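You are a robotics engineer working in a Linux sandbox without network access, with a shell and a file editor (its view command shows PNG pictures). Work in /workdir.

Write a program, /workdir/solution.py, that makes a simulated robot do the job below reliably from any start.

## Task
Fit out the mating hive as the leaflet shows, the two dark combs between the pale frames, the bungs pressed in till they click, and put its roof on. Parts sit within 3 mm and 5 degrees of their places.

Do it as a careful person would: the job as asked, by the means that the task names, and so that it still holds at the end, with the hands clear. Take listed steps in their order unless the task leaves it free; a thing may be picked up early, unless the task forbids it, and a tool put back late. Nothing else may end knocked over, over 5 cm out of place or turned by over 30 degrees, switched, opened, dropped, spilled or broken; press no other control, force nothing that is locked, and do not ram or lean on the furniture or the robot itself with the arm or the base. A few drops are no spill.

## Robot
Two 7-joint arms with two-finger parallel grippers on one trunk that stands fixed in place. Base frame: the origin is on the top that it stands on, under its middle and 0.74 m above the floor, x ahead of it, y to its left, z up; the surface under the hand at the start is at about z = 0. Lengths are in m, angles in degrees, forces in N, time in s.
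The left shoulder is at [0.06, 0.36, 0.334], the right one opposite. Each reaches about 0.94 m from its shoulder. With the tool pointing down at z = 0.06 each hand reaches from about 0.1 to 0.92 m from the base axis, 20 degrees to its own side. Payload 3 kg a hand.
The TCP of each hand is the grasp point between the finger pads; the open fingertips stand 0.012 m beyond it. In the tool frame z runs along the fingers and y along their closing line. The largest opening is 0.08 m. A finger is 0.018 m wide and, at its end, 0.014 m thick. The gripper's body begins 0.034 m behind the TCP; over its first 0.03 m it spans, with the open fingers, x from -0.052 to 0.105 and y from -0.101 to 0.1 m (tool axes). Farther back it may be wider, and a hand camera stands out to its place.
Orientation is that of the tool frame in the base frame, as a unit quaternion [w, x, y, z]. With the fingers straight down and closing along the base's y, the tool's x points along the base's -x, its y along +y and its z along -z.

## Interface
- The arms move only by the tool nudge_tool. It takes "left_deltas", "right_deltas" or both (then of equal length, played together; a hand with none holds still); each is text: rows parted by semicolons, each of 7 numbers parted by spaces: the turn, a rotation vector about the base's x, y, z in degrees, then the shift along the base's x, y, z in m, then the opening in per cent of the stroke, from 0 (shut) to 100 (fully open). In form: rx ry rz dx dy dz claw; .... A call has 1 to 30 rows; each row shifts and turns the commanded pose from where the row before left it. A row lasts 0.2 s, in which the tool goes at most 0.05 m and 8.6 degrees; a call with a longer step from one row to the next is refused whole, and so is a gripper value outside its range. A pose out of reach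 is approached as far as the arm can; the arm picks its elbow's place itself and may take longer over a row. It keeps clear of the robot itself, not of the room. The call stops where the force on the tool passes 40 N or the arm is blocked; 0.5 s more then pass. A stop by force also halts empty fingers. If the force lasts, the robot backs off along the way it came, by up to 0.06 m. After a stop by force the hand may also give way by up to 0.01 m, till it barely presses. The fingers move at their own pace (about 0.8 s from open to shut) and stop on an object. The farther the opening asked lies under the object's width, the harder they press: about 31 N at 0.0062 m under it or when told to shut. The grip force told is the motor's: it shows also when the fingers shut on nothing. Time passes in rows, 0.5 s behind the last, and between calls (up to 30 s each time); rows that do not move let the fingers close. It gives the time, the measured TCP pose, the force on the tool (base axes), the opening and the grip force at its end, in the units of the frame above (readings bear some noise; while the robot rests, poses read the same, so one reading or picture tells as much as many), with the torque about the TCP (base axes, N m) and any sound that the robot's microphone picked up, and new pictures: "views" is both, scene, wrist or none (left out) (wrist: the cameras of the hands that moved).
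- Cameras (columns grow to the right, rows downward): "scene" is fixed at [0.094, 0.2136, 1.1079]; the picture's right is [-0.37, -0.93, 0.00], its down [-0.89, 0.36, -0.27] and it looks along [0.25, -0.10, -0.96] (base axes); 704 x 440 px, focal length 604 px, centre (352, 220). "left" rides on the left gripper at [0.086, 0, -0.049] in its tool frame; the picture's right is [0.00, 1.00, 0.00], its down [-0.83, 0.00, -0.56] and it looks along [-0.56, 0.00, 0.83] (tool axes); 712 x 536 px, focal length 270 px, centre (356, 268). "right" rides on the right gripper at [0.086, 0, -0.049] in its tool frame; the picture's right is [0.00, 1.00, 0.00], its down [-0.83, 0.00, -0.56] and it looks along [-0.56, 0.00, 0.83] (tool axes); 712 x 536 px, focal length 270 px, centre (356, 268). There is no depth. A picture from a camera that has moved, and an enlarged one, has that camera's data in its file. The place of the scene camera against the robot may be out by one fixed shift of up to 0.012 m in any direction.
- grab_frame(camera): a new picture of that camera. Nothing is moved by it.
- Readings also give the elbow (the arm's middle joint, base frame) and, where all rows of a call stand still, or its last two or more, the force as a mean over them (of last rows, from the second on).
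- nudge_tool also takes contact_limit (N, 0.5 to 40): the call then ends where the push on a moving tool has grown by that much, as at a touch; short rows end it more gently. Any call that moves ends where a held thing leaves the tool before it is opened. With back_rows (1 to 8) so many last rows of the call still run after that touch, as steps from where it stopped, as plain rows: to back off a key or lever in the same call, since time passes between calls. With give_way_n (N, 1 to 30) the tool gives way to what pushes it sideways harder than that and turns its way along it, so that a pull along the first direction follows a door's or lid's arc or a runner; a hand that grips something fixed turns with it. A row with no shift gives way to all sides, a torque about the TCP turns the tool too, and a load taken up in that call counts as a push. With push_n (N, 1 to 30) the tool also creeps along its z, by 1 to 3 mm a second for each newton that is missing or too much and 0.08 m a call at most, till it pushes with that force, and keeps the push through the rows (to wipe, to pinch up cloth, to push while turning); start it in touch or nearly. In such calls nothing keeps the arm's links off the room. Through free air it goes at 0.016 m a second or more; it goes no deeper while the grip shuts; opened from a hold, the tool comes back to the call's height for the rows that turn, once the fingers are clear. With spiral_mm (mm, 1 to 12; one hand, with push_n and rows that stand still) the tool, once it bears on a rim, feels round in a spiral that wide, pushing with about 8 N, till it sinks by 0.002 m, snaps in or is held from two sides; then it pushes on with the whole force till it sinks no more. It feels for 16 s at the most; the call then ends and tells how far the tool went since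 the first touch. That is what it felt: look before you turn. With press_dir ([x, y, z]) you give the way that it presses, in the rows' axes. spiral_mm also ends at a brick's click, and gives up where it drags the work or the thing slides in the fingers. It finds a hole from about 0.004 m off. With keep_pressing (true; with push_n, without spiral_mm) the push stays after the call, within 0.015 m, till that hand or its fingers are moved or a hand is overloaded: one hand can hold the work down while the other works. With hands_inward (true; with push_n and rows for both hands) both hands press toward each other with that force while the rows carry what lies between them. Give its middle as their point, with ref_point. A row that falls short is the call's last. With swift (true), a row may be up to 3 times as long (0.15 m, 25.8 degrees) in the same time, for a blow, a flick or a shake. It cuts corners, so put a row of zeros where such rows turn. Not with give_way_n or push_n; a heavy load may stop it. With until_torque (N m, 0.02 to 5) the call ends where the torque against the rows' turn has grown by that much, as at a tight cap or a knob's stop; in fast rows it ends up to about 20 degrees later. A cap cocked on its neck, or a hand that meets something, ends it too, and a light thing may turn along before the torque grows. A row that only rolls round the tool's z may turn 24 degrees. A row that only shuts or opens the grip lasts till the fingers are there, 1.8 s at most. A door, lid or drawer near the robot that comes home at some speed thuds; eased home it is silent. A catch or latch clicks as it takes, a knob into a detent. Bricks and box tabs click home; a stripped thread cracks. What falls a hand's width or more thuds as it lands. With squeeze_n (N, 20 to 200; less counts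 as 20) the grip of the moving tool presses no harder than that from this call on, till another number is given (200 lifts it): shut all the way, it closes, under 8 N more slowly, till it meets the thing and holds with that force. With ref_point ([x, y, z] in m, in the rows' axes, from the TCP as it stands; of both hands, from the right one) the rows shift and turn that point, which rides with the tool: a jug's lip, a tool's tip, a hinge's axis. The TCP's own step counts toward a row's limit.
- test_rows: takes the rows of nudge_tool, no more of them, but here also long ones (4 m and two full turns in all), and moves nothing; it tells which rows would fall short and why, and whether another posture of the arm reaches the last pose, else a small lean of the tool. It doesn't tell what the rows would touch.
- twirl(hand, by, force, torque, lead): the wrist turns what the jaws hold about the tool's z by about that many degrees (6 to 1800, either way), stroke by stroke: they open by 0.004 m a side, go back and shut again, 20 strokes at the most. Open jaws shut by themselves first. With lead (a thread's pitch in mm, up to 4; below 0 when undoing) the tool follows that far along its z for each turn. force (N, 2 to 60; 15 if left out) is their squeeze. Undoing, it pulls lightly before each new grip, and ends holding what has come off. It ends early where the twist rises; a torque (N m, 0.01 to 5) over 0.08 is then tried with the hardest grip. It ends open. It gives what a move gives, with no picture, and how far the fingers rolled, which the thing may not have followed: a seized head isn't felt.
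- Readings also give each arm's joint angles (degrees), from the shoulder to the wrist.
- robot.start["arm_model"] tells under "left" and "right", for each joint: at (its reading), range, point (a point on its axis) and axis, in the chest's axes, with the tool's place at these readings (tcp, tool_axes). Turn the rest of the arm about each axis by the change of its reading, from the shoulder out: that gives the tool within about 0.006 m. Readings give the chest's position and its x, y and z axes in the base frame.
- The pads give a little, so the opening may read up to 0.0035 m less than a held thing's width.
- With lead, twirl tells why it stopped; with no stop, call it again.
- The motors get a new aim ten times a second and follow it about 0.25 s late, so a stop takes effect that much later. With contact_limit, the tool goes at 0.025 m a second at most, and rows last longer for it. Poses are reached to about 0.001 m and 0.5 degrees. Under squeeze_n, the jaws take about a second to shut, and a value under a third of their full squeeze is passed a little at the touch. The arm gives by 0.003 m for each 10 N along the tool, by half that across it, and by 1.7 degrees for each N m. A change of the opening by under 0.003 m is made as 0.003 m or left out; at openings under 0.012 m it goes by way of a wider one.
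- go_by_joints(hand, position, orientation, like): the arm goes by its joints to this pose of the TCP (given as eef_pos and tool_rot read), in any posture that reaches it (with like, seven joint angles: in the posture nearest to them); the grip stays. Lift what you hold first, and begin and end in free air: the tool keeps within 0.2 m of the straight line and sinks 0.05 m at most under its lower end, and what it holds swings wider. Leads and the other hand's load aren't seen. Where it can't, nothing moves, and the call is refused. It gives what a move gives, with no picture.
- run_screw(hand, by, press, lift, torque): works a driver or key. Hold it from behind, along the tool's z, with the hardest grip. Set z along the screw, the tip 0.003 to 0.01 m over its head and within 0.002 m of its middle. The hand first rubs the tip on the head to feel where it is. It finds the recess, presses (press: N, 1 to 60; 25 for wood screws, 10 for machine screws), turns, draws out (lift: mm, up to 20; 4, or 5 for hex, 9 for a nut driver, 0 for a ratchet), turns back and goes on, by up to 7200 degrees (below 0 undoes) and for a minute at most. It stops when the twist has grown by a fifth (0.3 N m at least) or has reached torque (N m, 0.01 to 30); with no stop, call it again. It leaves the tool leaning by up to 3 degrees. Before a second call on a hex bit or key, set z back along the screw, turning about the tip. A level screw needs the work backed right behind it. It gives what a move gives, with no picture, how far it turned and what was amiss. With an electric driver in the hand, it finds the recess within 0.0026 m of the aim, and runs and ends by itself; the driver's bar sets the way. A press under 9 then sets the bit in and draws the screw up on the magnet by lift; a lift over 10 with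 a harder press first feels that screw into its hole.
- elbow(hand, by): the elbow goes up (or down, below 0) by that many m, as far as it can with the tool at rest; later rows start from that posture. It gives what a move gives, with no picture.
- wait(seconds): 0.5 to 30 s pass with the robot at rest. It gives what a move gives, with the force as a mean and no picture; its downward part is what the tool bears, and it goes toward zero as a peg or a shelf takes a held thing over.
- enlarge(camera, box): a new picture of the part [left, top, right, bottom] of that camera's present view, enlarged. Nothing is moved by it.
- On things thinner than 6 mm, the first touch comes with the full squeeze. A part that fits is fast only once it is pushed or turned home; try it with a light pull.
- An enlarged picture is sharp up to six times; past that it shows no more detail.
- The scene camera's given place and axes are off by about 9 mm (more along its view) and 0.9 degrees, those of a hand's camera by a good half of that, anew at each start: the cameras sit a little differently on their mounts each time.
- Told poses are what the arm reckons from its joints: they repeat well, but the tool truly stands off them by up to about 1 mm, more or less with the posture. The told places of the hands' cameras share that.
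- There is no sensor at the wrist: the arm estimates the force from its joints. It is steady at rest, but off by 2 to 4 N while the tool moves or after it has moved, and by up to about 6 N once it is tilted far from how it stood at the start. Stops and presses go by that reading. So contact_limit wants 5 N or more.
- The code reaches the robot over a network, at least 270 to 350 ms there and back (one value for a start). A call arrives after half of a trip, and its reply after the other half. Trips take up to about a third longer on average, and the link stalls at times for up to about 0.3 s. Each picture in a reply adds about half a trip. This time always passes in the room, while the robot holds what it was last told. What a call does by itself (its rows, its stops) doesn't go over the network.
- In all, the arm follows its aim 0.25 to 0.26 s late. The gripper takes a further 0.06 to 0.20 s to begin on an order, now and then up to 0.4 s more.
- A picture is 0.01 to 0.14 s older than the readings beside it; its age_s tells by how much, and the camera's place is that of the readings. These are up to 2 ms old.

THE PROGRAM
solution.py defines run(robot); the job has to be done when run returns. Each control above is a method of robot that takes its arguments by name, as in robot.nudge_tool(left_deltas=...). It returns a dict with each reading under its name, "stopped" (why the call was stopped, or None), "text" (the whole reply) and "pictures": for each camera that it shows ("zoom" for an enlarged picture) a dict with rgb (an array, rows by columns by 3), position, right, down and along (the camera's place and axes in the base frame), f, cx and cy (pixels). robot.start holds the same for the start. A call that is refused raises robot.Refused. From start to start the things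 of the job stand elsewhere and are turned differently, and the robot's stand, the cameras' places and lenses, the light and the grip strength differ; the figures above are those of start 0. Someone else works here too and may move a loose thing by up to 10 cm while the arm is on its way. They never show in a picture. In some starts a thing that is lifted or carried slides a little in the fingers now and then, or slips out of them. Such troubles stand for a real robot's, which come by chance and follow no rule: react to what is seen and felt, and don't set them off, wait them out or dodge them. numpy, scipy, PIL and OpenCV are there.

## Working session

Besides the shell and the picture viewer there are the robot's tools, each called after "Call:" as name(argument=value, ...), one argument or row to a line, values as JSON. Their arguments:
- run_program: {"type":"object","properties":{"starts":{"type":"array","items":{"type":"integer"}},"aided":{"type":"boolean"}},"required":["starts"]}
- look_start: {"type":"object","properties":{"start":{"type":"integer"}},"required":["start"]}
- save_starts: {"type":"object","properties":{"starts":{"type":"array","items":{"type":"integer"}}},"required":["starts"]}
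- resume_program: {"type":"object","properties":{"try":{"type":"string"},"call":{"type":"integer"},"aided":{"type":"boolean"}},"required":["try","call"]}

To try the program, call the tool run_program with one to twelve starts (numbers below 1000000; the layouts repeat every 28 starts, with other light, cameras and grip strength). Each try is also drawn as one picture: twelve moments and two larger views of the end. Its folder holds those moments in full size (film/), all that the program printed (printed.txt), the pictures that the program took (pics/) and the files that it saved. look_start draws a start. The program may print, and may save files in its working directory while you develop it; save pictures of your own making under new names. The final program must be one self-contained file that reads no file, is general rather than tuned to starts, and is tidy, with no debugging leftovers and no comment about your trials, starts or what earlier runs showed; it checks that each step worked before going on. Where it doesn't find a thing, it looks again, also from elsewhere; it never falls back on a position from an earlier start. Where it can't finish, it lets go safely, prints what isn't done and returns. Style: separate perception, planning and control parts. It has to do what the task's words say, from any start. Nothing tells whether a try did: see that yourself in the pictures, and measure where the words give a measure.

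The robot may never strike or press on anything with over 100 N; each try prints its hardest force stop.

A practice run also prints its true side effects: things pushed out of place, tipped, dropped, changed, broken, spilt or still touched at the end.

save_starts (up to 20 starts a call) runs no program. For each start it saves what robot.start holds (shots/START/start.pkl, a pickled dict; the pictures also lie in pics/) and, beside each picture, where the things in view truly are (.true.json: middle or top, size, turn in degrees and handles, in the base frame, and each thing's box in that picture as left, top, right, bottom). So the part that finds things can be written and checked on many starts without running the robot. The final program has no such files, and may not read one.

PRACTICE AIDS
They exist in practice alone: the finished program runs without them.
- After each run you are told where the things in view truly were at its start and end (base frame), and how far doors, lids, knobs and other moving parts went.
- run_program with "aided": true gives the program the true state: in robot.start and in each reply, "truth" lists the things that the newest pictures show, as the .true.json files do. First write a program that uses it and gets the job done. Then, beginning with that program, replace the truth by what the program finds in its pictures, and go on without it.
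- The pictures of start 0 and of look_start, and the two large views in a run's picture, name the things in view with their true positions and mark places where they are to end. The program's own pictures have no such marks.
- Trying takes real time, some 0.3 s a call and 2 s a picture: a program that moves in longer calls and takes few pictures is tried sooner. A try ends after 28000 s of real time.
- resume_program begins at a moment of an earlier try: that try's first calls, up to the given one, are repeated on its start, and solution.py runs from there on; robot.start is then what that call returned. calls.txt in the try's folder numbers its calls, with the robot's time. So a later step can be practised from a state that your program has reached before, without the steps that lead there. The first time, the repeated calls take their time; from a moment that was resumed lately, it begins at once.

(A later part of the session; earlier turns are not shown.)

```bash
cd /workdir; cat src/h_job.py
```

```text
class Job:
    """Carries out the leaflet's steps and checks each of them."""

    # Where to aim (mm from the measured seat) after each time that a part has caught on an edge.
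    OFFSETS = ((0, 0), (0, 0.8), (0, -0.8), (1, 0), (-1, 0), (0, 1.6), (0, -1.6), (2, 0), (-2, 0), (0, 0))
    TOLERANCE = 4.5 * MM  # a part that hasn't sunk into its seat stands off by more than this

    def __init__(self, robot):
        self.link, self.scene = Link(robot), Scene()
        self.hands = [Hand(self.link, name) for name in HANDS]
        self.planner, self.watch = Planner(self.scene, self.hands), Watch(self.scene)
        self.attempts = []  # hands and contacts of the strokes begun in the present move

    # ----- getting about

    def travel(self, hand, posture, tool=None):
        if tool is not None or np.abs(hand.joints - posture).max() > 5:
            *vias, last = self.planner.route(hand, posture)
            for via in vias:
                hand.go(via)
            hand.go(last, tool)

    def make_way(self, hand, rest=None):
        """Send the other arm to its rest."""
        other = self.planner.other(hand)
        rest = self.planner.rest(other) if rest is None else rest
        try:
            self.travel(other, rest)
        except Trouble:
            self.travel(hand, self.planner.rest(hand))
            self.travel(other, rest)

    def approach(self, hand, stroke):
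        self.attempts.append((hand, stroke.contact))
        self.make_way(hand, stroke.rest)
        self.travel(hand, stroke.path[-1], stroke.entry)
        hand.stroke = stroke

    def withdraw(self, hand, legs=None):
        """Leave the present stroke, or its first legs, the way the tool came; gently at first."""
        stroke, hand.stroke, gentle = hand.stroke, None, 0.03
        try:
            for start, end in list(zip(stroke.way, stroke.way[1:]))[:legs] if stroke else ():
                direction = unit((end - start)[:3, 3])
                length = direction @ (end - hand.aim)[:3, 3]
                for stretch, step in ((min(length, gentle), 0.008), (length - gentle, 0.03)):
                    if stretch > MM:
                        hand.move(shift(*stretch * direction) @ hand.aim, step)
                gentle = 0.0 if length > MM else gentle
        except Slip:
            hand.stroke = stroke
            raise

    # ----- looking

    def look(self, hand):
        return hand.look(self.planner.other(hand))

    def look_at(self, hand, target, yaws=range(0, 360, 45), pitches=(0,), distances=(0.45,)):
        """A list with a picture of a point, empty if the arm can't get there."""
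        try:
            self.travel(hand, *self.planner.viewpoint(hand, target, yaws, pitches, distances))
        except Trouble:
            return []
        return [self.look(hand)]

    def survey(self):
        """Find the hive, align both cameras on it, and find all other things."""
        views = []
        for x, y in ((0.34, 0.33), (0.45, 0.2), (0.4, 0.45)):
            for hand in self.hands:
                views += self.look_at(hand, (x, y * hand.side, 0), (0,), distances=(0.58,))
            self.watch.first_sight_of_hive(views[-2:])
            if self.scene.hive.pose is not None:
                break
        else:
            raise Trouble("the hive is nowhere to be seen")
        for hand in self.hands:
            self.make_way(hand)
            middle = apply(self.scene.hive.pose, [0, 0, 0.08])
            toward = heading(middle - hand.arm.shoulder)
            for swing, pitches in ((-70, (15, 25, 5)), (0, (30, 40, 20)), (70, (20, 10, 30))):
                yaws = toward + swing * hand.side + np.array([0, -20, 20])
                views += self.look_at(hand, middle, yaws, pitches, (0.34, 0.42, 0.5))
            views += self.look_at(hand, middle + [0.22, 0.15 * hand.side, -0.08])
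            own = [view for view in views if view.camera is hand.camera]
            self.scene.hive.pose = calibrate(hand.camera, own, self.scene.hive.pose)
        for thing in self.missing():
            self.watch.find(thing, views)

    def missing(self):
        return [thing for thing in self.scene.things
                if thing.pose is None and thing not in [hand.load for hand in self.hands]]

    def onlookers(self, point):
        """The hands, first the one that is better placed to look at a point."""
        return sorted(self.hands, key=lambda hand: abs(np.linalg.norm(hand.arm.shoulder - point) - 0.5) + bool(hand.load))

    def look_round(self, point):
        """Pictures of a place on the table from above and from the sides."""
        target, views = np.r_[point[:2], 0.05], []
        for hand in self.onlookers(target):
            if len(views) < 3:
                self.make_way(hand)
                views += self.look_at(hand, target, pitches=(0, 10), distances=(0.42, 0.5))
                for yaw in heading(target - hand.arm.shoulder) + np.array([0, -110, 110]):
                    views += self.look_at(hand, target, yaw + np.array([0, -25, 25]), (22, 32), (0.33, 0.4))
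        return views

    def look_for_missing(self):
        """Look where things went missing, and then at the table from more places, until every thing is found."""
        views = []
        for thing in self.missing():
            if thing.lost_at is not None:
                views = self.look_round(thing.lost_at)
                if views:
                    self.watch.find(thing, views, thing.lost_at)
                    self.watch.notice_changes(views, [thing])
        for x, y in ((0.15, 0.2), (0.15, -0.2), (-0.05, 0.35), (-0.05, -0.35), (0.2, 0.45), (0.2, -0.45), (0.25, 0)):
            if not self.missing():
                return
            target = shift(x, y)[:3, 3] + self.scene.centre
            hand = self.onlookers(target)[0]
            self.make_way(hand)
            views += self.look_at(hand, target, pitches=(0, 15), distances=(0.45, 0.55))
            for thing in self.missing() if views else ():
                self.watch.find(thing, views)

    def close_in(self, hand, thing, stroke):
        """Bring the tool near to its place on a thing, watching for changes. Returns the way that is left."""
        planned, back = thing.pose, shift_between(*stroke.way[:2])
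        for near in (False, True):
            if near:
                hand.move(back @ thing.pose @ inverse(planned) @ stroke.contact)
            view = self.look(hand)
            seen = self.watch.follow(thing, view)
            others = [] if near else self.watch.notice_changes([view], [thing])
            if others or not seen or not close(planned, thing.pose, 0.008, 6):
                raise Trouble(f"the {(others or [thing])[0].name} is not where it was")
        contact = thing.pose @ inverse(planned) @ stroke.contact
        return blend(back @ contact, contact, 0.25), contact

    def measure_load(self, hand, view):
        pose = self.watch.free_pose(hand.load.shape, [hand.load_pose], view, hand.tool, Watch.HELD)
        if pose is None:
            raise Trouble(f"the {hand.load.name} can't be made out in the {hand.name} hand")
        hand.grasp = replace(hand.grasp, tool=inverse(pose) @ hand.tool)

    # ----- moving things

    def take(self, thing, plan):
        hand = plan.hand
        hand.set_opening(plan.grasp.opening)
        self.approach(hand, plan.pick)
        near, contact = self.close_in(hand, thing, plan.pick)
        if hand.feel([hand.trimmed(near), hand.trimmed(contact)]):
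            if gap(hand.tool, contact)[0] > 3 * MM:
                raise Trouble(f"the {hand.name} hand met something on the way to the {thing.name}")
            hand.move(raised(hand.tool, 0.5 * MM))
        hand.grip(thing, replace(plan.grasp, tool=inverse(thing.pose) @ hand.tool))
        self.withdraw(hand)

    def hand_over(self, plan):
        giver, taker, meeting = plan.hand, plan.fitter, plan.meeting
        thing = giver.load
        taker.set_opening(meeting.grasp.opening)
        self.make_way(giver)
        self.travel(giver, meeting.arrive.rest, meeting.leave.contact)
        self.measure_load(giver, self.look(giver))
        self.travel(taker, meeting.arrive.path[-1], meeting.arrive.entry)
        taker.stroke, pose = meeting.arrive, giver.load_pose
        for standoff in (0.06, 0.03):
            taker.move(pose @ meeting.grasp.tool @ shift(z=-standoff))
            pose = self.watch.offered_pose(thing.shape, pose, self.look(taker))
            if pose is None:
                raise Trouble(f"the {taker.name} hand can't make out the {thing.name}")
            if gap(pose, giver.load_pose)[1] > 90:
                giver.grasp = replace(giver.grasp, tool=inverse(pose) @ giver.tool)
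                raise Trouble(f"the {thing.name} is the other way round")
        contact = taker.trimmed(pose @ meeting.grasp.tool)
        if taker.feel([contact @ shift(z=-0.025), contact]):
            raise Trouble(f"the {taker.name} hand met something on the way to the {thing.name}")
        taker.grip(thing, replace(meeting.grasp, tool=inverse(pose) @ taker.tool))
        giver.stroke, taker.stroke = meeting.leave, None
        giver.let_go()
        self.withdraw(giver)

    def set_down(self, plan):
        """Lower the held thing until it stands, and let it go."""
        hand, thing = plan.hand, plan.hand.load
        self.approach(hand, plan.place)
        with suppress(Trouble):
            self.measure_load(hand, self.look(hand))
        goal = plan.target @ hand.grasp.tool
        hand.move(shift_between(*plan.place.way) @ goal)
        hand.feel([raised(goal, 0.006)], step=0.01) or hand.feel([raised(goal, -3 * MM)], step=MM)
        self.scene.set_pose(thing, hand.load_pose)
        hand.let_go()
        self.withdraw(hand)
        self.watch.follow(thing, self.look(hand))

    def come_down(self, thing, plan, opening):
        """Bring the fingertips to just over their place on or beside a thing."""
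        plan.hand.set_opening(max(opening, 0.06))
        self.approach(plan.hand, plan.stroke)
        _, contact = self.close_in(plan.hand, thing, plan.stroke)
        plan.hand.set_opening(opening)
        if plan.hand.feel([plan.hand.trimmed(raised(contact, 6 * MM))]):
            raise Trouble(f"the {plan.hand.name} hand met something on the way to the {thing.name}")

    def go_up(self, hand, things):
        """Take the fingertips off and see where the things have got to."""
        hand.move(raised(hand.aim, 0.02), step=0.008)
        hand.move(raised(hand.aim, 0.05))
        self.withdraw(hand)
        hand.set_opening(Hand.STROKE)
        view = self.look(hand)
        for thing in things:
            self.watch.follow(thing, view)

    def tip_up(self, thing, plan):
        """Find the table's height beside a flat plate, push the plate to the wall, and raise its far edge."""
        hand, berth = plan.hand, plan.berth
        self.come_down(thing, plan, 0.0)
        if not hand.feel([raised(hand.aim, -0.012)], 5.0, 0.7 * MM) or hand.tool[2, 3] > fingertip_reach(0) + 3 * MM:
            raise Trouble(f"the {hand.name} hand didn't get down beside the {thing.name}")
        hand.move(raised(hand.aim, 1.2 * MM))
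        hand.feel([shift(*-0.018 * berth.foot[:3, 0]) @ hand.aim], 5.0, MM)
        arc = berth.arc(shift(*-hand.aim[:3, 3]) @ hand.aim, squeeze=2 * MM)
        offset = shift_between(arc[0], hand.aim)
        hand.play([offset @ pose for pose in arc])
        self.scene.set_pose(thing, offset @ berth.hinge(90) @ inverse(berth.edge) @ thing.pose)
        self.go_up(hand, [berth.wall])
        thing.lose()

    def slide(self, thing, plan):
        """Land the fingertips softly on a thing and draw it along; in stages if it leans and so may sink."""
        hand = plan.hand
        self.come_down(thing, plan, plan.opening)
        way = [hand.aim] + [motion @ hand.aim for motion in plan.motions]
        way, start = [pose for a, b in zip(way, way[1:]) for pose in line(a, b, 0.004, 2.0)], hand.aim
        stage = 4 if self.scene.leans(thing) else len(way)
        for first in range(0, len(way), stage):
            depth = 0.012 if stage == len(way) else 0.04
            if not hand.rub(way[first:first + stage], depth, (3.5 if thing.shape is ROOF else 2.5) * MM):
                self.planner.failures += self.attempts[-1:]
                break
        moved = hand.aim @ inverse(start)
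        self.scene.set_pose(thing, raised(moved, -moved[2, 3]) @ thing.pose)
        self.go_up(hand, [thing])

    # ----- fitting

    def seat_in_view(self, part, seat, view, screens):
        """Where a view shows a seat that was planned for; a bung's is in the crown board."""
        base = self.scene.crown if part.shape is BUNG else self.scene.hive
        pose = self.watch.steady_pose(base, view, screens)
        if pose is None:
            self.watch.notice_changes([view])
            raise Trouble(f"the {base.name} isn't seen where it was")
        hive = pose @ inverse(base.seat) if part.shape is BUNG else pose
        return min(self.scene.seats(part, hive), key=lambda option: gap(option, seat)[1])

    def preview_seat(self, part, plan):
        """Measure a seat with the empty hand, for a part that will hide it."""
        plan.fitter.set_opening(Hand.STROKE)
        self.approach(plan.fitter, plan.place)
        plan.fitter.stroke = None
        return self.seat_in_view(part, plan.target, self.look(plan.fitter), Boxes.of([]))

    def line_up(self, hand, seat, measured):
        """The aim that puts the held part on its seat, from a new picture."""
        part, view = hand.load, self.look(hand)
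        self.measure_load(hand, view)
        if measured is None:
            measured = self.seat_in_view(part, seat, view, part.shape.bulk.at(hand.load_pose))
        return hand.trimmed(measured @ hand.grasp.tool)

    def insert(self, hand, stroke, seat, measured):
        """Lower the held part onto its seat, lining it up before each narrow place and after each snag.

        Returns how far over its seat it has stopped.
        """
        part, stops = hand.load, [stop * MM for stop in hand.load.stops]
        self.approach(hand, stroke)
        goal = self.line_up(hand, seat, measured)
        for waypoint in stroke.way[:1:-1]:
            hand.move(shift_between(stroke.way[1], waypoint) @ raised(goal, stops[0]))
        hand.move(raised(hand.aim, stops[0] - (hand.aim - goal)[2, 3]), step=0.015)
        height, snags, offset = stops[0], list(self.OFFSETS), np.eye(4)
        while snags:
            goal, drop = offset @ self.line_up(hand, seat, measured), release_height(part, hand.grasp)
            onward = max([stop for stop in stops if stop < height] + [drop or -2 * MM])
            first = max(height - 0.022, onward)
            try:
                touched = (hand.feel([raised(goal, height), raised(goal, first)], 8.0, 0.002)
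                           or first > onward and hand.feel([raised(goal, onward)], 8.0))
            except OutOfReach:
                if (hand.tool - goal)[2, 3] > drop + 0.015:
                    raise
                return (hand.tool - goal)[2, 3]
            left = (hand.tool - goal)[2, 3]
            if left < drop + part.slack * MM and (touched or onward not in stops):
                return left
            height = onward
            if touched or onward not in stops:
                height = min(stop for stop in stops + [max(left + 0.006, stops[0])] if stop > left)
                offset = shift(*seat[:3, :2] @ snags.pop(0) * MM)
            hand.move(raised(hand.aim, height - (hand.aim - goal)[2, 3]), step=0.008)
        raise Trouble(f"the {part.name} doesn't go in")

    def press_home(self, hand, height, clicks):
        """Feel round for the hole if the bung stands on its rim, and push it down, harder each time, until it clicks."""
        if height > 3.5 * MM:
            hand.spiral(5 * MM, 12.0)
        for force in (24.0, 36.0):
            if self.link.clicks == clicks:
                hand.feel([raised(hand.tool, -(5 + 0.35 * force) * MM)], force, 1.5 * MM)
        if self.link.clicks == clicks:
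            raise Trouble(f"the {hand.load.name} doesn't click")
        hand.load.clicked = True

    def shake_down(self, hand, seat):
        """Nudge a frame to and fro between the opened fingers, in case it has landed beside its notches."""
        ways = [shift(*seat[:3, 1] * across * MM) @ hand.aim for across in (-1.5, 1.5, -2.3, 2.3, 0)]
        hand.play([pose for pose in ways for _ in range(2)])

    def sits_right(self, hand, part, seat, measured):
        """Measure a part that has been let go, and compare that with its seat."""
        view = self.look(hand)
        seat = self.seat_in_view(part, seat, view, Boxes.of([])) if part.shape is not ROOF else measured
        pose = self.watch.free_pose(part.shape, [part.pose, seat], view, upright_frame(part.shape, part.pose),
                                    [(1.5, 1.5, 1.5, 1, 1, 1), *Watch.LOOSE], [part])
        if pose is None:
            return None
        part.pose = pose
        return self.sits_at(part, seat)

    def sits_at(self, part, seat):
        middle = shift(*part.shape.middle)
        return close(part.pose @ middle, seat @ middle, self.TOLERANCE, 5 if part.shape is not BUNG else 180)

    def has_landed_right(self, part):
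        """Whether a part is in its seat already, or in its twin's, which then becomes its own."""
        for twin in self.scene.twins(part) if part.pose is not None and (part.clicked or part.shape is not BUNG) else ():
            if any(self.sits_at(part, seat) for seat in self.scene.seats(twin)):
                part.seat, twin.seat = twin.seat, part.seat
                return True
        return False

    def fit(self, part, plan):
        measured = self.preview_seat(part, plan) if part.shape in (CROWN, ROOF) else None
        if plan.pick:
            self.take(part, plan)
        if plan.meeting:
            self.hand_over(plan)
        hand, clicks = plan.fitter, self.link.clicks
        height = self.insert(hand, plan.place, plan.target, measured)
        if part.shape is BUNG:
            self.press_home(hand, height, clicks)
        drop = release_height(part, hand.grasp)
        part.pose = raised(hand.load_pose, -drop)
        hand.let_go(2.5 * MM)
        if drop:
            self.shake_down(hand, plan.target)
        self.withdraw(hand, legs=2)
        hand.set_opening(Hand.STROKE)
        verdict = self.sits_right(hand, part, plan.target, measured)
        if not verdict:
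            self.travel(hand, *self.planner.viewpoint(hand, part.middle, range(0, 360, 45), (0, 15), (0.28, 0.35)))
            verdict = self.sits_right(hand, part, plan.target, measured)
        if not verdict:
            self.scene.set_pose(part, None if verdict is None else part.pose)
            raise Trouble(f"the {part.name} doesn't sit right")
        self.scene.count_fitted(part)

    # ----- the job

    def put_back(self, hand):
        self.set_down(self.planner.putting_back(hand))

    def advance(self, part, keep_hold):
        """Make the next move toward fitting a part."""
        for hand in self.hands:
            hand.check_load()
            self.withdraw(hand)
        for hand in self.hands:
            if hand.load and (hand.load is not part or part.shape in (CROWN, ROOF) or not keep_hold):
                self.put_back(hand)
        self.look_for_missing()
        if part in self.missing():
            raise DeadEnd(f"the {part.name} isn't found")
        if self.has_landed_right(part):
            return self.scene.count_fitted(part)
        thing, plan = self.planner.next_move(part)
        if isinstance(plan, Slide):
            self.slide(thing, plan)
        elif isinstance(plan, Tipping):
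            self.tip_up(thing, plan)
        elif plan.final:
            self.fit(part, plan)
        else:
            self.take(thing, plan)
            self.set_down(plan)

    def do_step(self, part):
        """Fit one part, planning anew after each trouble and looking for the part anew after a dead end."""
        tries_in_hand, dead_ends, self.planner.failures = 0, 0, []
        for _ in range(14):
            if part in self.scene.fitted or dead_ends == 3:
                break
            tries_in_hand = tries_in_hand + 1 if any(hand.load for hand in self.hands) else 0
            self.attempts = []
            try:
                self.advance(part, keep_hold=tries_in_hand <= 3)
            except DeadEnd as trouble:
                print(f"{part.name}: {trouble}")
                part.lose()
                tries_in_hand, dead_ends = 3, dead_ends + 1
            except Trouble as trouble:
                print(f"{part.name}: {trouble}")
                self.planner.failures += self.attempts[-1:] * (4 if isinstance(trouble, OutOfReach) else 1)
        if part not in self.scene.fitted:
            raise Trouble(f"the {part.name} could not be fitted")

    def stand_clear(self):
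        """Empty both hands and take them to their rests."""
        for action, hand in itertools.product((self.withdraw, self.put_back, self.make_way), self.hands):
            try:
                if action != self.put_back or hand.load:
                    action(hand)
            except Trouble as trouble:
                print(f"{hand.name} hand: {trouble}")

    def run(self):
        try:
            self.survey()
            for part in self.scene.parts:
                self.do_step(part)
        except Trouble as trouble:
            print(f"Stopped: {trouble}.")
        if self.scene.centre is not None:
            self.stand_clear()
        undone = [part.name for part in self.scene.parts if part not in self.scene.fitted]
        print(f"Not done: {', '.join(undone)}." if undone else "The hive is fitted out.")


def run(robot):
    Job(robot).run()
```

```bash
cd /workdir; cat src/d_detect.py
```

```text
class Search:
    """Looks for one shape in some views, by its colours first and then by its edges."""

    def __init__(self, shape, views, screens):
        self.shape, self.views, self.screens = shape, views, screens
        self.ranges = [view.cast(screens)[0] for view in views]

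    def colour_scores(self, poses):
        """For each pose, how well the shape's colours are there and its main colour is not all round it."""
        rest, (around, one, two) = self.shape.resting(poses[0]), self.shape.surround
        kinds = np.r_[rest.materials, [""] * len(around)]
        materials = np.where(kinds == "", self.shape.material, kinds)
        rotations, places = poses[:, :3, :3], poses[:, None, :3, 3]
        world = np.vstack([rest.points, around]) @ rotations.transpose(0, 2, 1) + places
        sums, counts = np.zeros((2,) + world.shape[:2])
        for view, ranges in zip(self.views, self.ranges):
            eyes, pixels = (view.eye - places) @ rotations, view.project(world)
            facing = (unit(eyes - rest.points) * rest.normals).sum(2) > 0.15
            outline = (((eyes - around) * one).sum(2) > 0) != (((eyes - around) * two).sum(2) > 0)
            likeness, lead = view.suits(pixels.transpose(1, 0, 2), materials).T, view.lead(world, pixels, ranges)
            explained = lead < np.where(kinds == "", 1.0, 0.02)
            weights = np.hstack([facing, outline]) * (lead > 0) * (1 - likeness * explained)
            sums += weights * np.abs(likeness - (kinds == ""))
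            counts += weights
        means = {kind: (sums[:, kinds == kind].sum(1) + 1.5) / (counts[:, kinds == kind].sum(1) + 4.0)
                 for kind in set(kinds)}
        return means.pop("") * np.mean(list(means.values()), axis=0)

    def _seeds(self, rest, low, high, step):
        """Poses on a grid, wherever there is room and the views show the colour of the shape's middle."""
        mark = apply(rest.pose, rest.mark)
        spots = np.dstack(np.meshgrid(*(np.arange(a, b, step) for a, b in zip(low, high)), mark[2]))
        votes, voters = np.zeros((2,) + spots.shape[:2])
        for view, ranges in zip(self.views, self.ranges):
            pixels = view.project(spots)
            seen = view.lead(spots, pixels, ranges) > 0.02
            votes += seen * cv2.dilate(sample(view.likeness(rest.mark_material), pixels) * seen, np.ones((3, 3))) / 255
            voters += seen
        spots = spots[votes > 0.5 * np.maximum(voters, 1)]
        spots = spots[~self.screens.hide(np.array([0, 0, 100.0]), spots * [1, 1, 0] + [0, 0, 0.03])]
        turns = [turn("z", yaw) @ shift(*-mark) @ rest.pose for yaw in range(0, 360 // self.shape.symmetry, 15)]
        poses = np.tile(turns, (len(spots), 1, 1))
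        poses[:, :3, 3] += np.repeat(spots, len(turns), axis=0)
        return poses

    def _climb(self, pose, step):
        """The pose near a seed whose colours suit best, and its score."""
        random, middle = np.random.default_rng(0), apply(pose, self.shape.middle)
        for width in (1.0, 0.6, 0.3):
            twists = width * random.standard_normal((50, 3)) * (step, step, np.radians(7))
            twists[0] = 0
            moves = np.tile(np.eye(4), (len(twists), 1, 1))
            moves[:, :3, :3], moves[:, :2, 3] = about("z", twists[:, 2]), twists[:, :2]
            poses = shift(*middle) @ moves @ shift(*-middle) @ pose
            scores = self.colour_scores(poses)
            pose = poses[scores.argmax()]
        return pose, scores.max()

    def _peaks(self, poses, scores, count):
        """The best of some poses that lie well apart from each other and not inside another thing."""
        ends = np.array(self.shape.extent) @ poses[:, :3, :3].transpose(0, 2, 1) + poses[:, None, :3, 3]
        radius = max(0.02, 0.15 * np.linalg.norm(np.ptp(self.shape.extent, axis=0)))
        left, peaks = np.array(scores), []
        while len(peaks) < count and left.max() > max(0.2, 0.6 * scores[peaks].max(initial=0)):
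            index = left.argmax()
            free = self.shape.bulk.at(poses[index]).clearance(self.screens) > -15 * MM
            left[np.linalg.norm(ends - ends[index], axis=2).max(1) < (radius if free else radius / 2)] = 0
            peaks += [index] * int(free)
        return peaks

    def settle(self, pose, sigma):
        """Fit the edges from a pose and rate the result by edges and colours."""
        fit = fit_edges(self.shape, pose, self.views, self.screens, upright_frame(self.shape, pose), sigma)
        if self.screens.distance(apply(fit.pose, [self.shape.middle]))[0] > 0:
            fit.colour = self.colour_scores(fit.pose[None])[0]
        return fit

    def best(self, low, high, sigma):
        """The best fit of the shape, lying as it can, with its middle in a rectangle of the table."""
        step = np.clip(np.median(np.ptp(self.shape.extent, axis=0)) / 12, 7 * MM, 20 * MM)
        leads, best = [], Fit(np.eye(4))
        for seeds in filter(len, (self._seeds(rest, low, high, step) for rest in self.shape.rests)):
            scores = np.concatenate([self.colour_scores(seeds[i:i + 1000]) for i in range(0, len(seeds), 1000)])
            leads += [self._climb(seeds[index], step) for index in self._peaks(seeds, scores, 8)]
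        for index in self._peaks(*columns(leads), 6) if leads else ():
            pose, score = leads[index]
            for wider in (1, 2.5) if score > 0.7 * best.colour * best.sure else ():
                fit = self.settle(pose, np.array(sigma) * [wider, wider, 1, 1, 1, wider])
                best = max(best, fit, key=Fit.rank)
                if fit.support > 0.8 or best.support > 0.8:
                    break
        return best


class FreeSearch:
    """Looks for a shape that may lie in any way, where its colours show and the known things don't explain them."""

    FLIPS = Rotation.create_group("O").as_matrix()

    def __init__(self, thing, views, scene):
        self.shape, self.views, self.screens = thing.shape, views, scene.screens([thing])
        self.random, self.solids = np.random.default_rng(0), scene.solids([thing])
        self.size = np.linalg.norm(np.ptp(self.shape.extent, axis=0))
        self.edges = KDTree(np.vstack([apply(other.pose, other.shape.edges[0]) for other in scene.known([thing])]))
        materials, self.kinds = np.unique(self.shape.skin.materials, return_inverse=True)
        (boxes, paints), self.ranges, self.gains = scene.paint([thing]), [], []
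        for view in views:
            ranges, met = view.cast(Boxes.join([boxes, scene.leaflet.boxes]) if scene.leaflet.pose is not None else boxes)
            likeness = {name: cv2.blur(view.likeness(name), (3, 3))[::3, ::3] / 255 for name in {*materials, *paints}}
            explained = np.where((met < 0) | (met >= len(paints)), 1.0, 0.3)
            for name in set(paints):
                painted = np.isin(met, np.nonzero(np.array(paints) == name)).astype(np.uint8)
                explained = np.maximum(explained, cv2.dilate(painted, np.ones((3, 3))) * likeness[name])
            self.ranges.append(ranges)
            self.gains.append(np.dstack([likeness[name] - explained for name in materials]))

    def _tally(self, poses):
        """For each pose, the share of the views that it fills, and how much better than before it explains that."""
        skin, rotations, places = self.shape.skin, poses[:, :3, :3], poses[:, None, :3, 3]
        world = skin.points @ rotations.transpose(0, 2, 1) + places
        filled, gained = 1e-9, -0.3 * len(self.views) * np.clip(-world[..., 2] / 0.01, 0, 1).sum(1)
        for view, ranges, gains in zip(self.views, self.ranges, self.gains):
            eyes, pixels = ((view.eye - places) @ rotations)[:, 0] - self.shape.middle, view.project(world)
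            weights = np.maximum(unit(eyes) @ skin.normals.T, 0) * skin.exposed(unit(eyes))
            weights *= (view.lead(world, pixels, ranges) > -3 * MM) * 0.12 / np.maximum((eyes ** 2).sum(1), 0.08)[:, None]
            filled, gained = filled + weights.sum(1), gained + (weights * gains[(*view.cells(pixels), self.kinds)]).sum(1)
        return filled, gained

    def scores(self, poses):
        return self._tally(poses)[1]

    def _placed(self, rotations, points, pivots):
        """The poses that put pivots of the shape at points."""
        poses = np.tile(np.eye(4), (len(rotations), 1, 1))
        poses[:, :3, :3], poses[:, :3, 3] = rotations, points - (rotations @ pivots[..., None])[..., 0]
        return poses

    def _seeds(self, low, high, count=5000):
        """Poses of any turn through the points at which most views show something new in the shape's colours."""
        spots = np.stack(np.meshgrid(*(np.arange(a, b, 0.009) for a, b in zip((*low, 0.005), (*high, 0.2)))), axis=-1)
        spots, votes, voters = spots.reshape(-1, 3), 0.0, 1.0
        for view, ranges, gains in zip(self.views, self.ranges, self.gains):
            pixels = view.project(spots)
            seen = view.lead(spots, pixels, ranges) > 0
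            votes, voters = votes + seen * gains.max(2)[view.cells(pixels)], voters + seen
        spots = spots[np.argsort(-votes / voters)[:int(10 + 0.3 * (self.size / 0.009) ** 2)]]
        pivots = (self.random.choice(self.shape.skin.points, count) + self.shape.middle) / 2
        rotations = Rotation.from_quat(self.random.standard_normal((count, 4))).as_matrix()
        return self._placed(rotations, self.random.choice(spots, count), pivots)

    def _best_of(self, poses, count):
        scores = np.concatenate([self.scores(poses[i:i + 1000]) for i in range(0, len(poses), 1000)])
        return poses[np.argsort(-scores)[:count]]

    def _climb(self, poses, widths, brood=24):
        """Each pose moved on by random steps, of so many degrees and as far at its ends, that raise its score."""
        for width in np.radians(widths):
            steps = width * self.random.standard_normal((2, len(poses), brood, 3)) * (np.arange(brood) > 0)[:, None]
            turns, shifts = (steps * self.random.uniform(0.2, 1, (2, len(poses), brood, 1))).reshape(2, -1, 3)
            parents = np.repeat(poses, brood, axis=0)
            middles = parents[:, :3] @ np.r_[self.shape.middle, 1] + shifts * (0.25 * self.size + 0.005)
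            young = self._placed(Rotation.from_rotvec(turns).as_matrix() @ parents[:, :3, :3], middles, self.shape.middle)
            poses = young[self.scores(young).reshape(-1, brood).argmax(1) + brood * np.arange(len(poses))]
        return poses

    def settle(self, pose, sigma):
        fit = fit_edges(self.shape, pose, self.views, self.screens, upright_frame(self.shape, pose), sigma)
        filled, gained = self._tally(fit.pose[None])
        fit.colour = gained[0] / filled[0]
        return fit

    def _stands_alone(self, pose):
        """Whether the shape neither reaches into a known thing nor borrows most of its edges from one."""
        borrowed = self.edges.query(apply(pose, self.shape.edges[0]))[0] < 4.5 * MM
        return borrowed.mean() < 0.5 and self.solids.distance(apply(pose, self.shape.skin.points)).min() > -5 * MM

    def best(self, low, high, seats, sigma):
        """The best fit of the shape over a rectangle of the table or in one of its seats, or None."""
        poses = self._climb(self._best_of(self._seeds(low, high), 50), (30, 25, 20, 15))
        poses = self._climb(self._best_of(poses, 12), (20, 15, 10, 7, 5))
        flipped = [self._placed(pose[:3, :3] @ self.FLIPS, apply(pose, self.shape.middle), self.shape.middle)
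                   for pose in self._best_of(poses, 2)]
        poses = self._climb(self._best_of(np.vstack([poses, *flipped]), 24), (15, 10, 7, 5, 4, 3, 2))
        poses = self._best_of(poses, 12)
        scores = self.scores(poses)
        fits = [self.settle(pose, sigma) for pose in poses[scores >= min(0.6 * scores[0], scores[0])]]
        fits += [self.settle(pose, sigma) for pose in self.shape.half_turns(max(fits, key=lambda f: f.detail).pose)]
        fits = [fit for fit in fits if fit.support > 0.68 and fit.colour > 0.12 and self._stands_alone(fit.pose)]
        fits += [fit for fit in (self.settle(seat, sigma) for seat in seats) if fit.support > 0.8]
        return max((fit for fit in fits if fit.count >= 40), key=lambda fit: fit.detail, default=None)


def right_way_round(shape, fit, settle):
    """A fit, or that of the shape turned by a half turn if this suits the picture clearly better."""
    rivals = [settle(pose) for pose in shape.half_turns(fit.pose)] if fit.support < 0.92 else []
    return max([fit] + [rival for rival in rivals if rival.support > fit.support + 0.07], key=lambda f: f.detail)


class Watch:
    """Keeps the scene in step with what the pictures show."""

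    # How far a pose may be off, in mm along and degrees about x, y and z.
    LYING = (3, 3, 1, 0.3, 0.3, 2)
    STANDING = (3, 3, 3, 1.5, 1.5, 2)
    STEADY = (1.5, 1.5, 1, 0.15, 0.15, 0.3)
    NUDGED = (6, 6, 1, 0.15, 0.15, 3)
    HELD = ((2, 0.5, 2, 0.6, 3, 0.6), (8, 0.7, 8, 1, 12, 1), (14, 1.5, 14, 3, 16, 3))
    LOOSE = ((4, 4, 4, 3, 3, 3), (8, 8, 8, 8, 8, 8))

    def __init__(self, scene):
        self.scene = scene

    def _search(self, thing, views):
        riders = self.scene.fitted if thing is self.scene.hive else []
        return Search(thing.shape, views, self.scene.screens([thing, *riders]))

    def first_sight_of_hive(self, views):
        """Find the hive before the cameras are aligned, when each view has to stand alone."""
        fits = [self._search(self.scene.hive, [view]).best((0.15, -0.6), (0.7, 0.6), (6, 6, 3, 0.5, 0.5, 3))
                for view in views]
        best = max(fits, key=lambda fit: fit.quality)
        if best.clear and best.quality > 0.2:
            self.scene.hive.pose, self.scene.centre = best.pose, best.pose[:3, 3] * [1, 1, 0]

    def find(self, thing, views, near=None):
        """Search for a thing all over the table, or near a point. Its pose is None if it isn't seen."""
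        scene = self.scene
        low, high = scene.work_area() if near is None else (near[:2] - 0.22, near[:2] + 0.22)
        fit = self._search(thing, views).best(low, high, self.LYING)
        pose = fit.pose if fit.sure else None
        if thing.lost_at is not None and thing in scene.parts and len(views) > 1:
            seats = [scene.hive.pose @ twin.seat for twin in scene.twins(thing)]
            fallen = FreeSearch(thing, views, scene).best(low, high, seats, self.LOOSE[0])
            if fallen and (pose is None or fit.detail < 0.85 * fallen.detail):
                pose = fallen.pose
        scene.set_pose(thing, pose)

    def _settle(self, search, thing):
        lying = thing.shape.is_at_rest(thing.pose) and thing.pose[2, 3] < 5 * MM
        return search.settle(thing.pose, self.LYING if lying else self.STANDING)

    def follow(self, thing, view):
        """Measure a thing anew, searching round its place if it may have left. Returns whether it is seen."""
        search, middle = self._search(thing, [view]), thing.middle[:2]
        fit = self._settle(search, thing)
        if not thing.shape.is_at_rest(thing.pose):
            fit = right_way_round(thing.shape, fit, lambda pose: search.settle(pose, self.STANDING))
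        seen = fit.sharp or fit.sure or fit.support > 0.7 and fit.count >= 60
        if not fit.sharp:
            rival = search.best(middle - 0.14, middle + 0.14, self.LYING)
            if rival.sure and (not seen or rival.support > fit.support + 0.1):
                fit, seen = rival, True
        self.scene.set_pose(thing, fit.pose if seen else None)
        return seen

    def notice_changes(self, views, skip=()):
        """Search anew for the things that are in plain view but not at their places. Returns those."""
        gone = []
        for thing in self.scene.known([*skip, *self.scene.fitted]):
            found_again = thing.lost_at is not None and np.linalg.norm(thing.middle - thing.lost_at) < 5 * MM
            fit = self._settle(self._search(thing, views), thing)
            if fit.count > 0.15 * len(thing.shape.edges[0]) and max(fit.support, fit.colour) < 0.45 and not found_again:
                gone.append(thing)
        for thing in gone:
            thing.lose()
        for thing in gone:
            self.find(thing, views, thing.lost_at)
        return gone

    def steady_pose(self, thing, view, screens):
        """The pose of a thing that should stand still as this view shows it, or as known if it is hidden; or None."""
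        screens, frame = Boxes.join([screens, self.scene.screens([thing])]), upright_frame(thing.shape, thing.pose)
        fit = fit_edges(thing.shape, thing.pose, [view], screens, frame, self.STEADY)
        if fit.count < 20:
            return thing.pose
        if fit.support < 0.75:
            nudged = fit_edges(thing.shape, thing.pose, [view], screens, frame, self.NUDGED)
            fit = nudged if nudged.sharp and nudged.count >= 60 else fit
        if thing is self.scene.hive and fit.sharp and fit.count >= 100 and not close(fit.pose, thing.pose, 3 * MM, 1):
            self.scene.set_pose(thing, fit.pose)
        return fit.pose if fit.clear else None

    def free_pose(self, shape, guesses, view, frame, sigmas, skip=()):
        """The pose of a thing in a hand or in the hive, tried from some guesses with growing freedom, or None."""
        best, screens = Fit(guesses[0]), self.scene.screens(skip)
        for sigma in sigmas:
            fit = max((fit_edges(shape, guess, [view], screens, frame, sigma) for guess in guesses),
                      key=lambda fit: fit.support)
            best = fit if fit.support > best.support + 0.08 else best
            if best.support > 0.8:
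                break
        return best.pose if best.clear else None

    def offered_pose(self, shape, guess, view):
        """The pose of a thing that the other hand holds out, whichever way round that is; or None."""
        def settle(pose, sigma=self.LOOSE[0]):
            return fit_edges(shape, pose, [view], self.scene.screens(), upright_frame(shape, pose), sigma)

        fit = settle(guess, (2, 2, 2, 1, 1, 1))
        fit = right_way_round(shape, fit if fit.support > 0.8 else max(fit, settle(guess), key=lambda f: f.support), settle)
        return fit.pose if fit.clear else None
```

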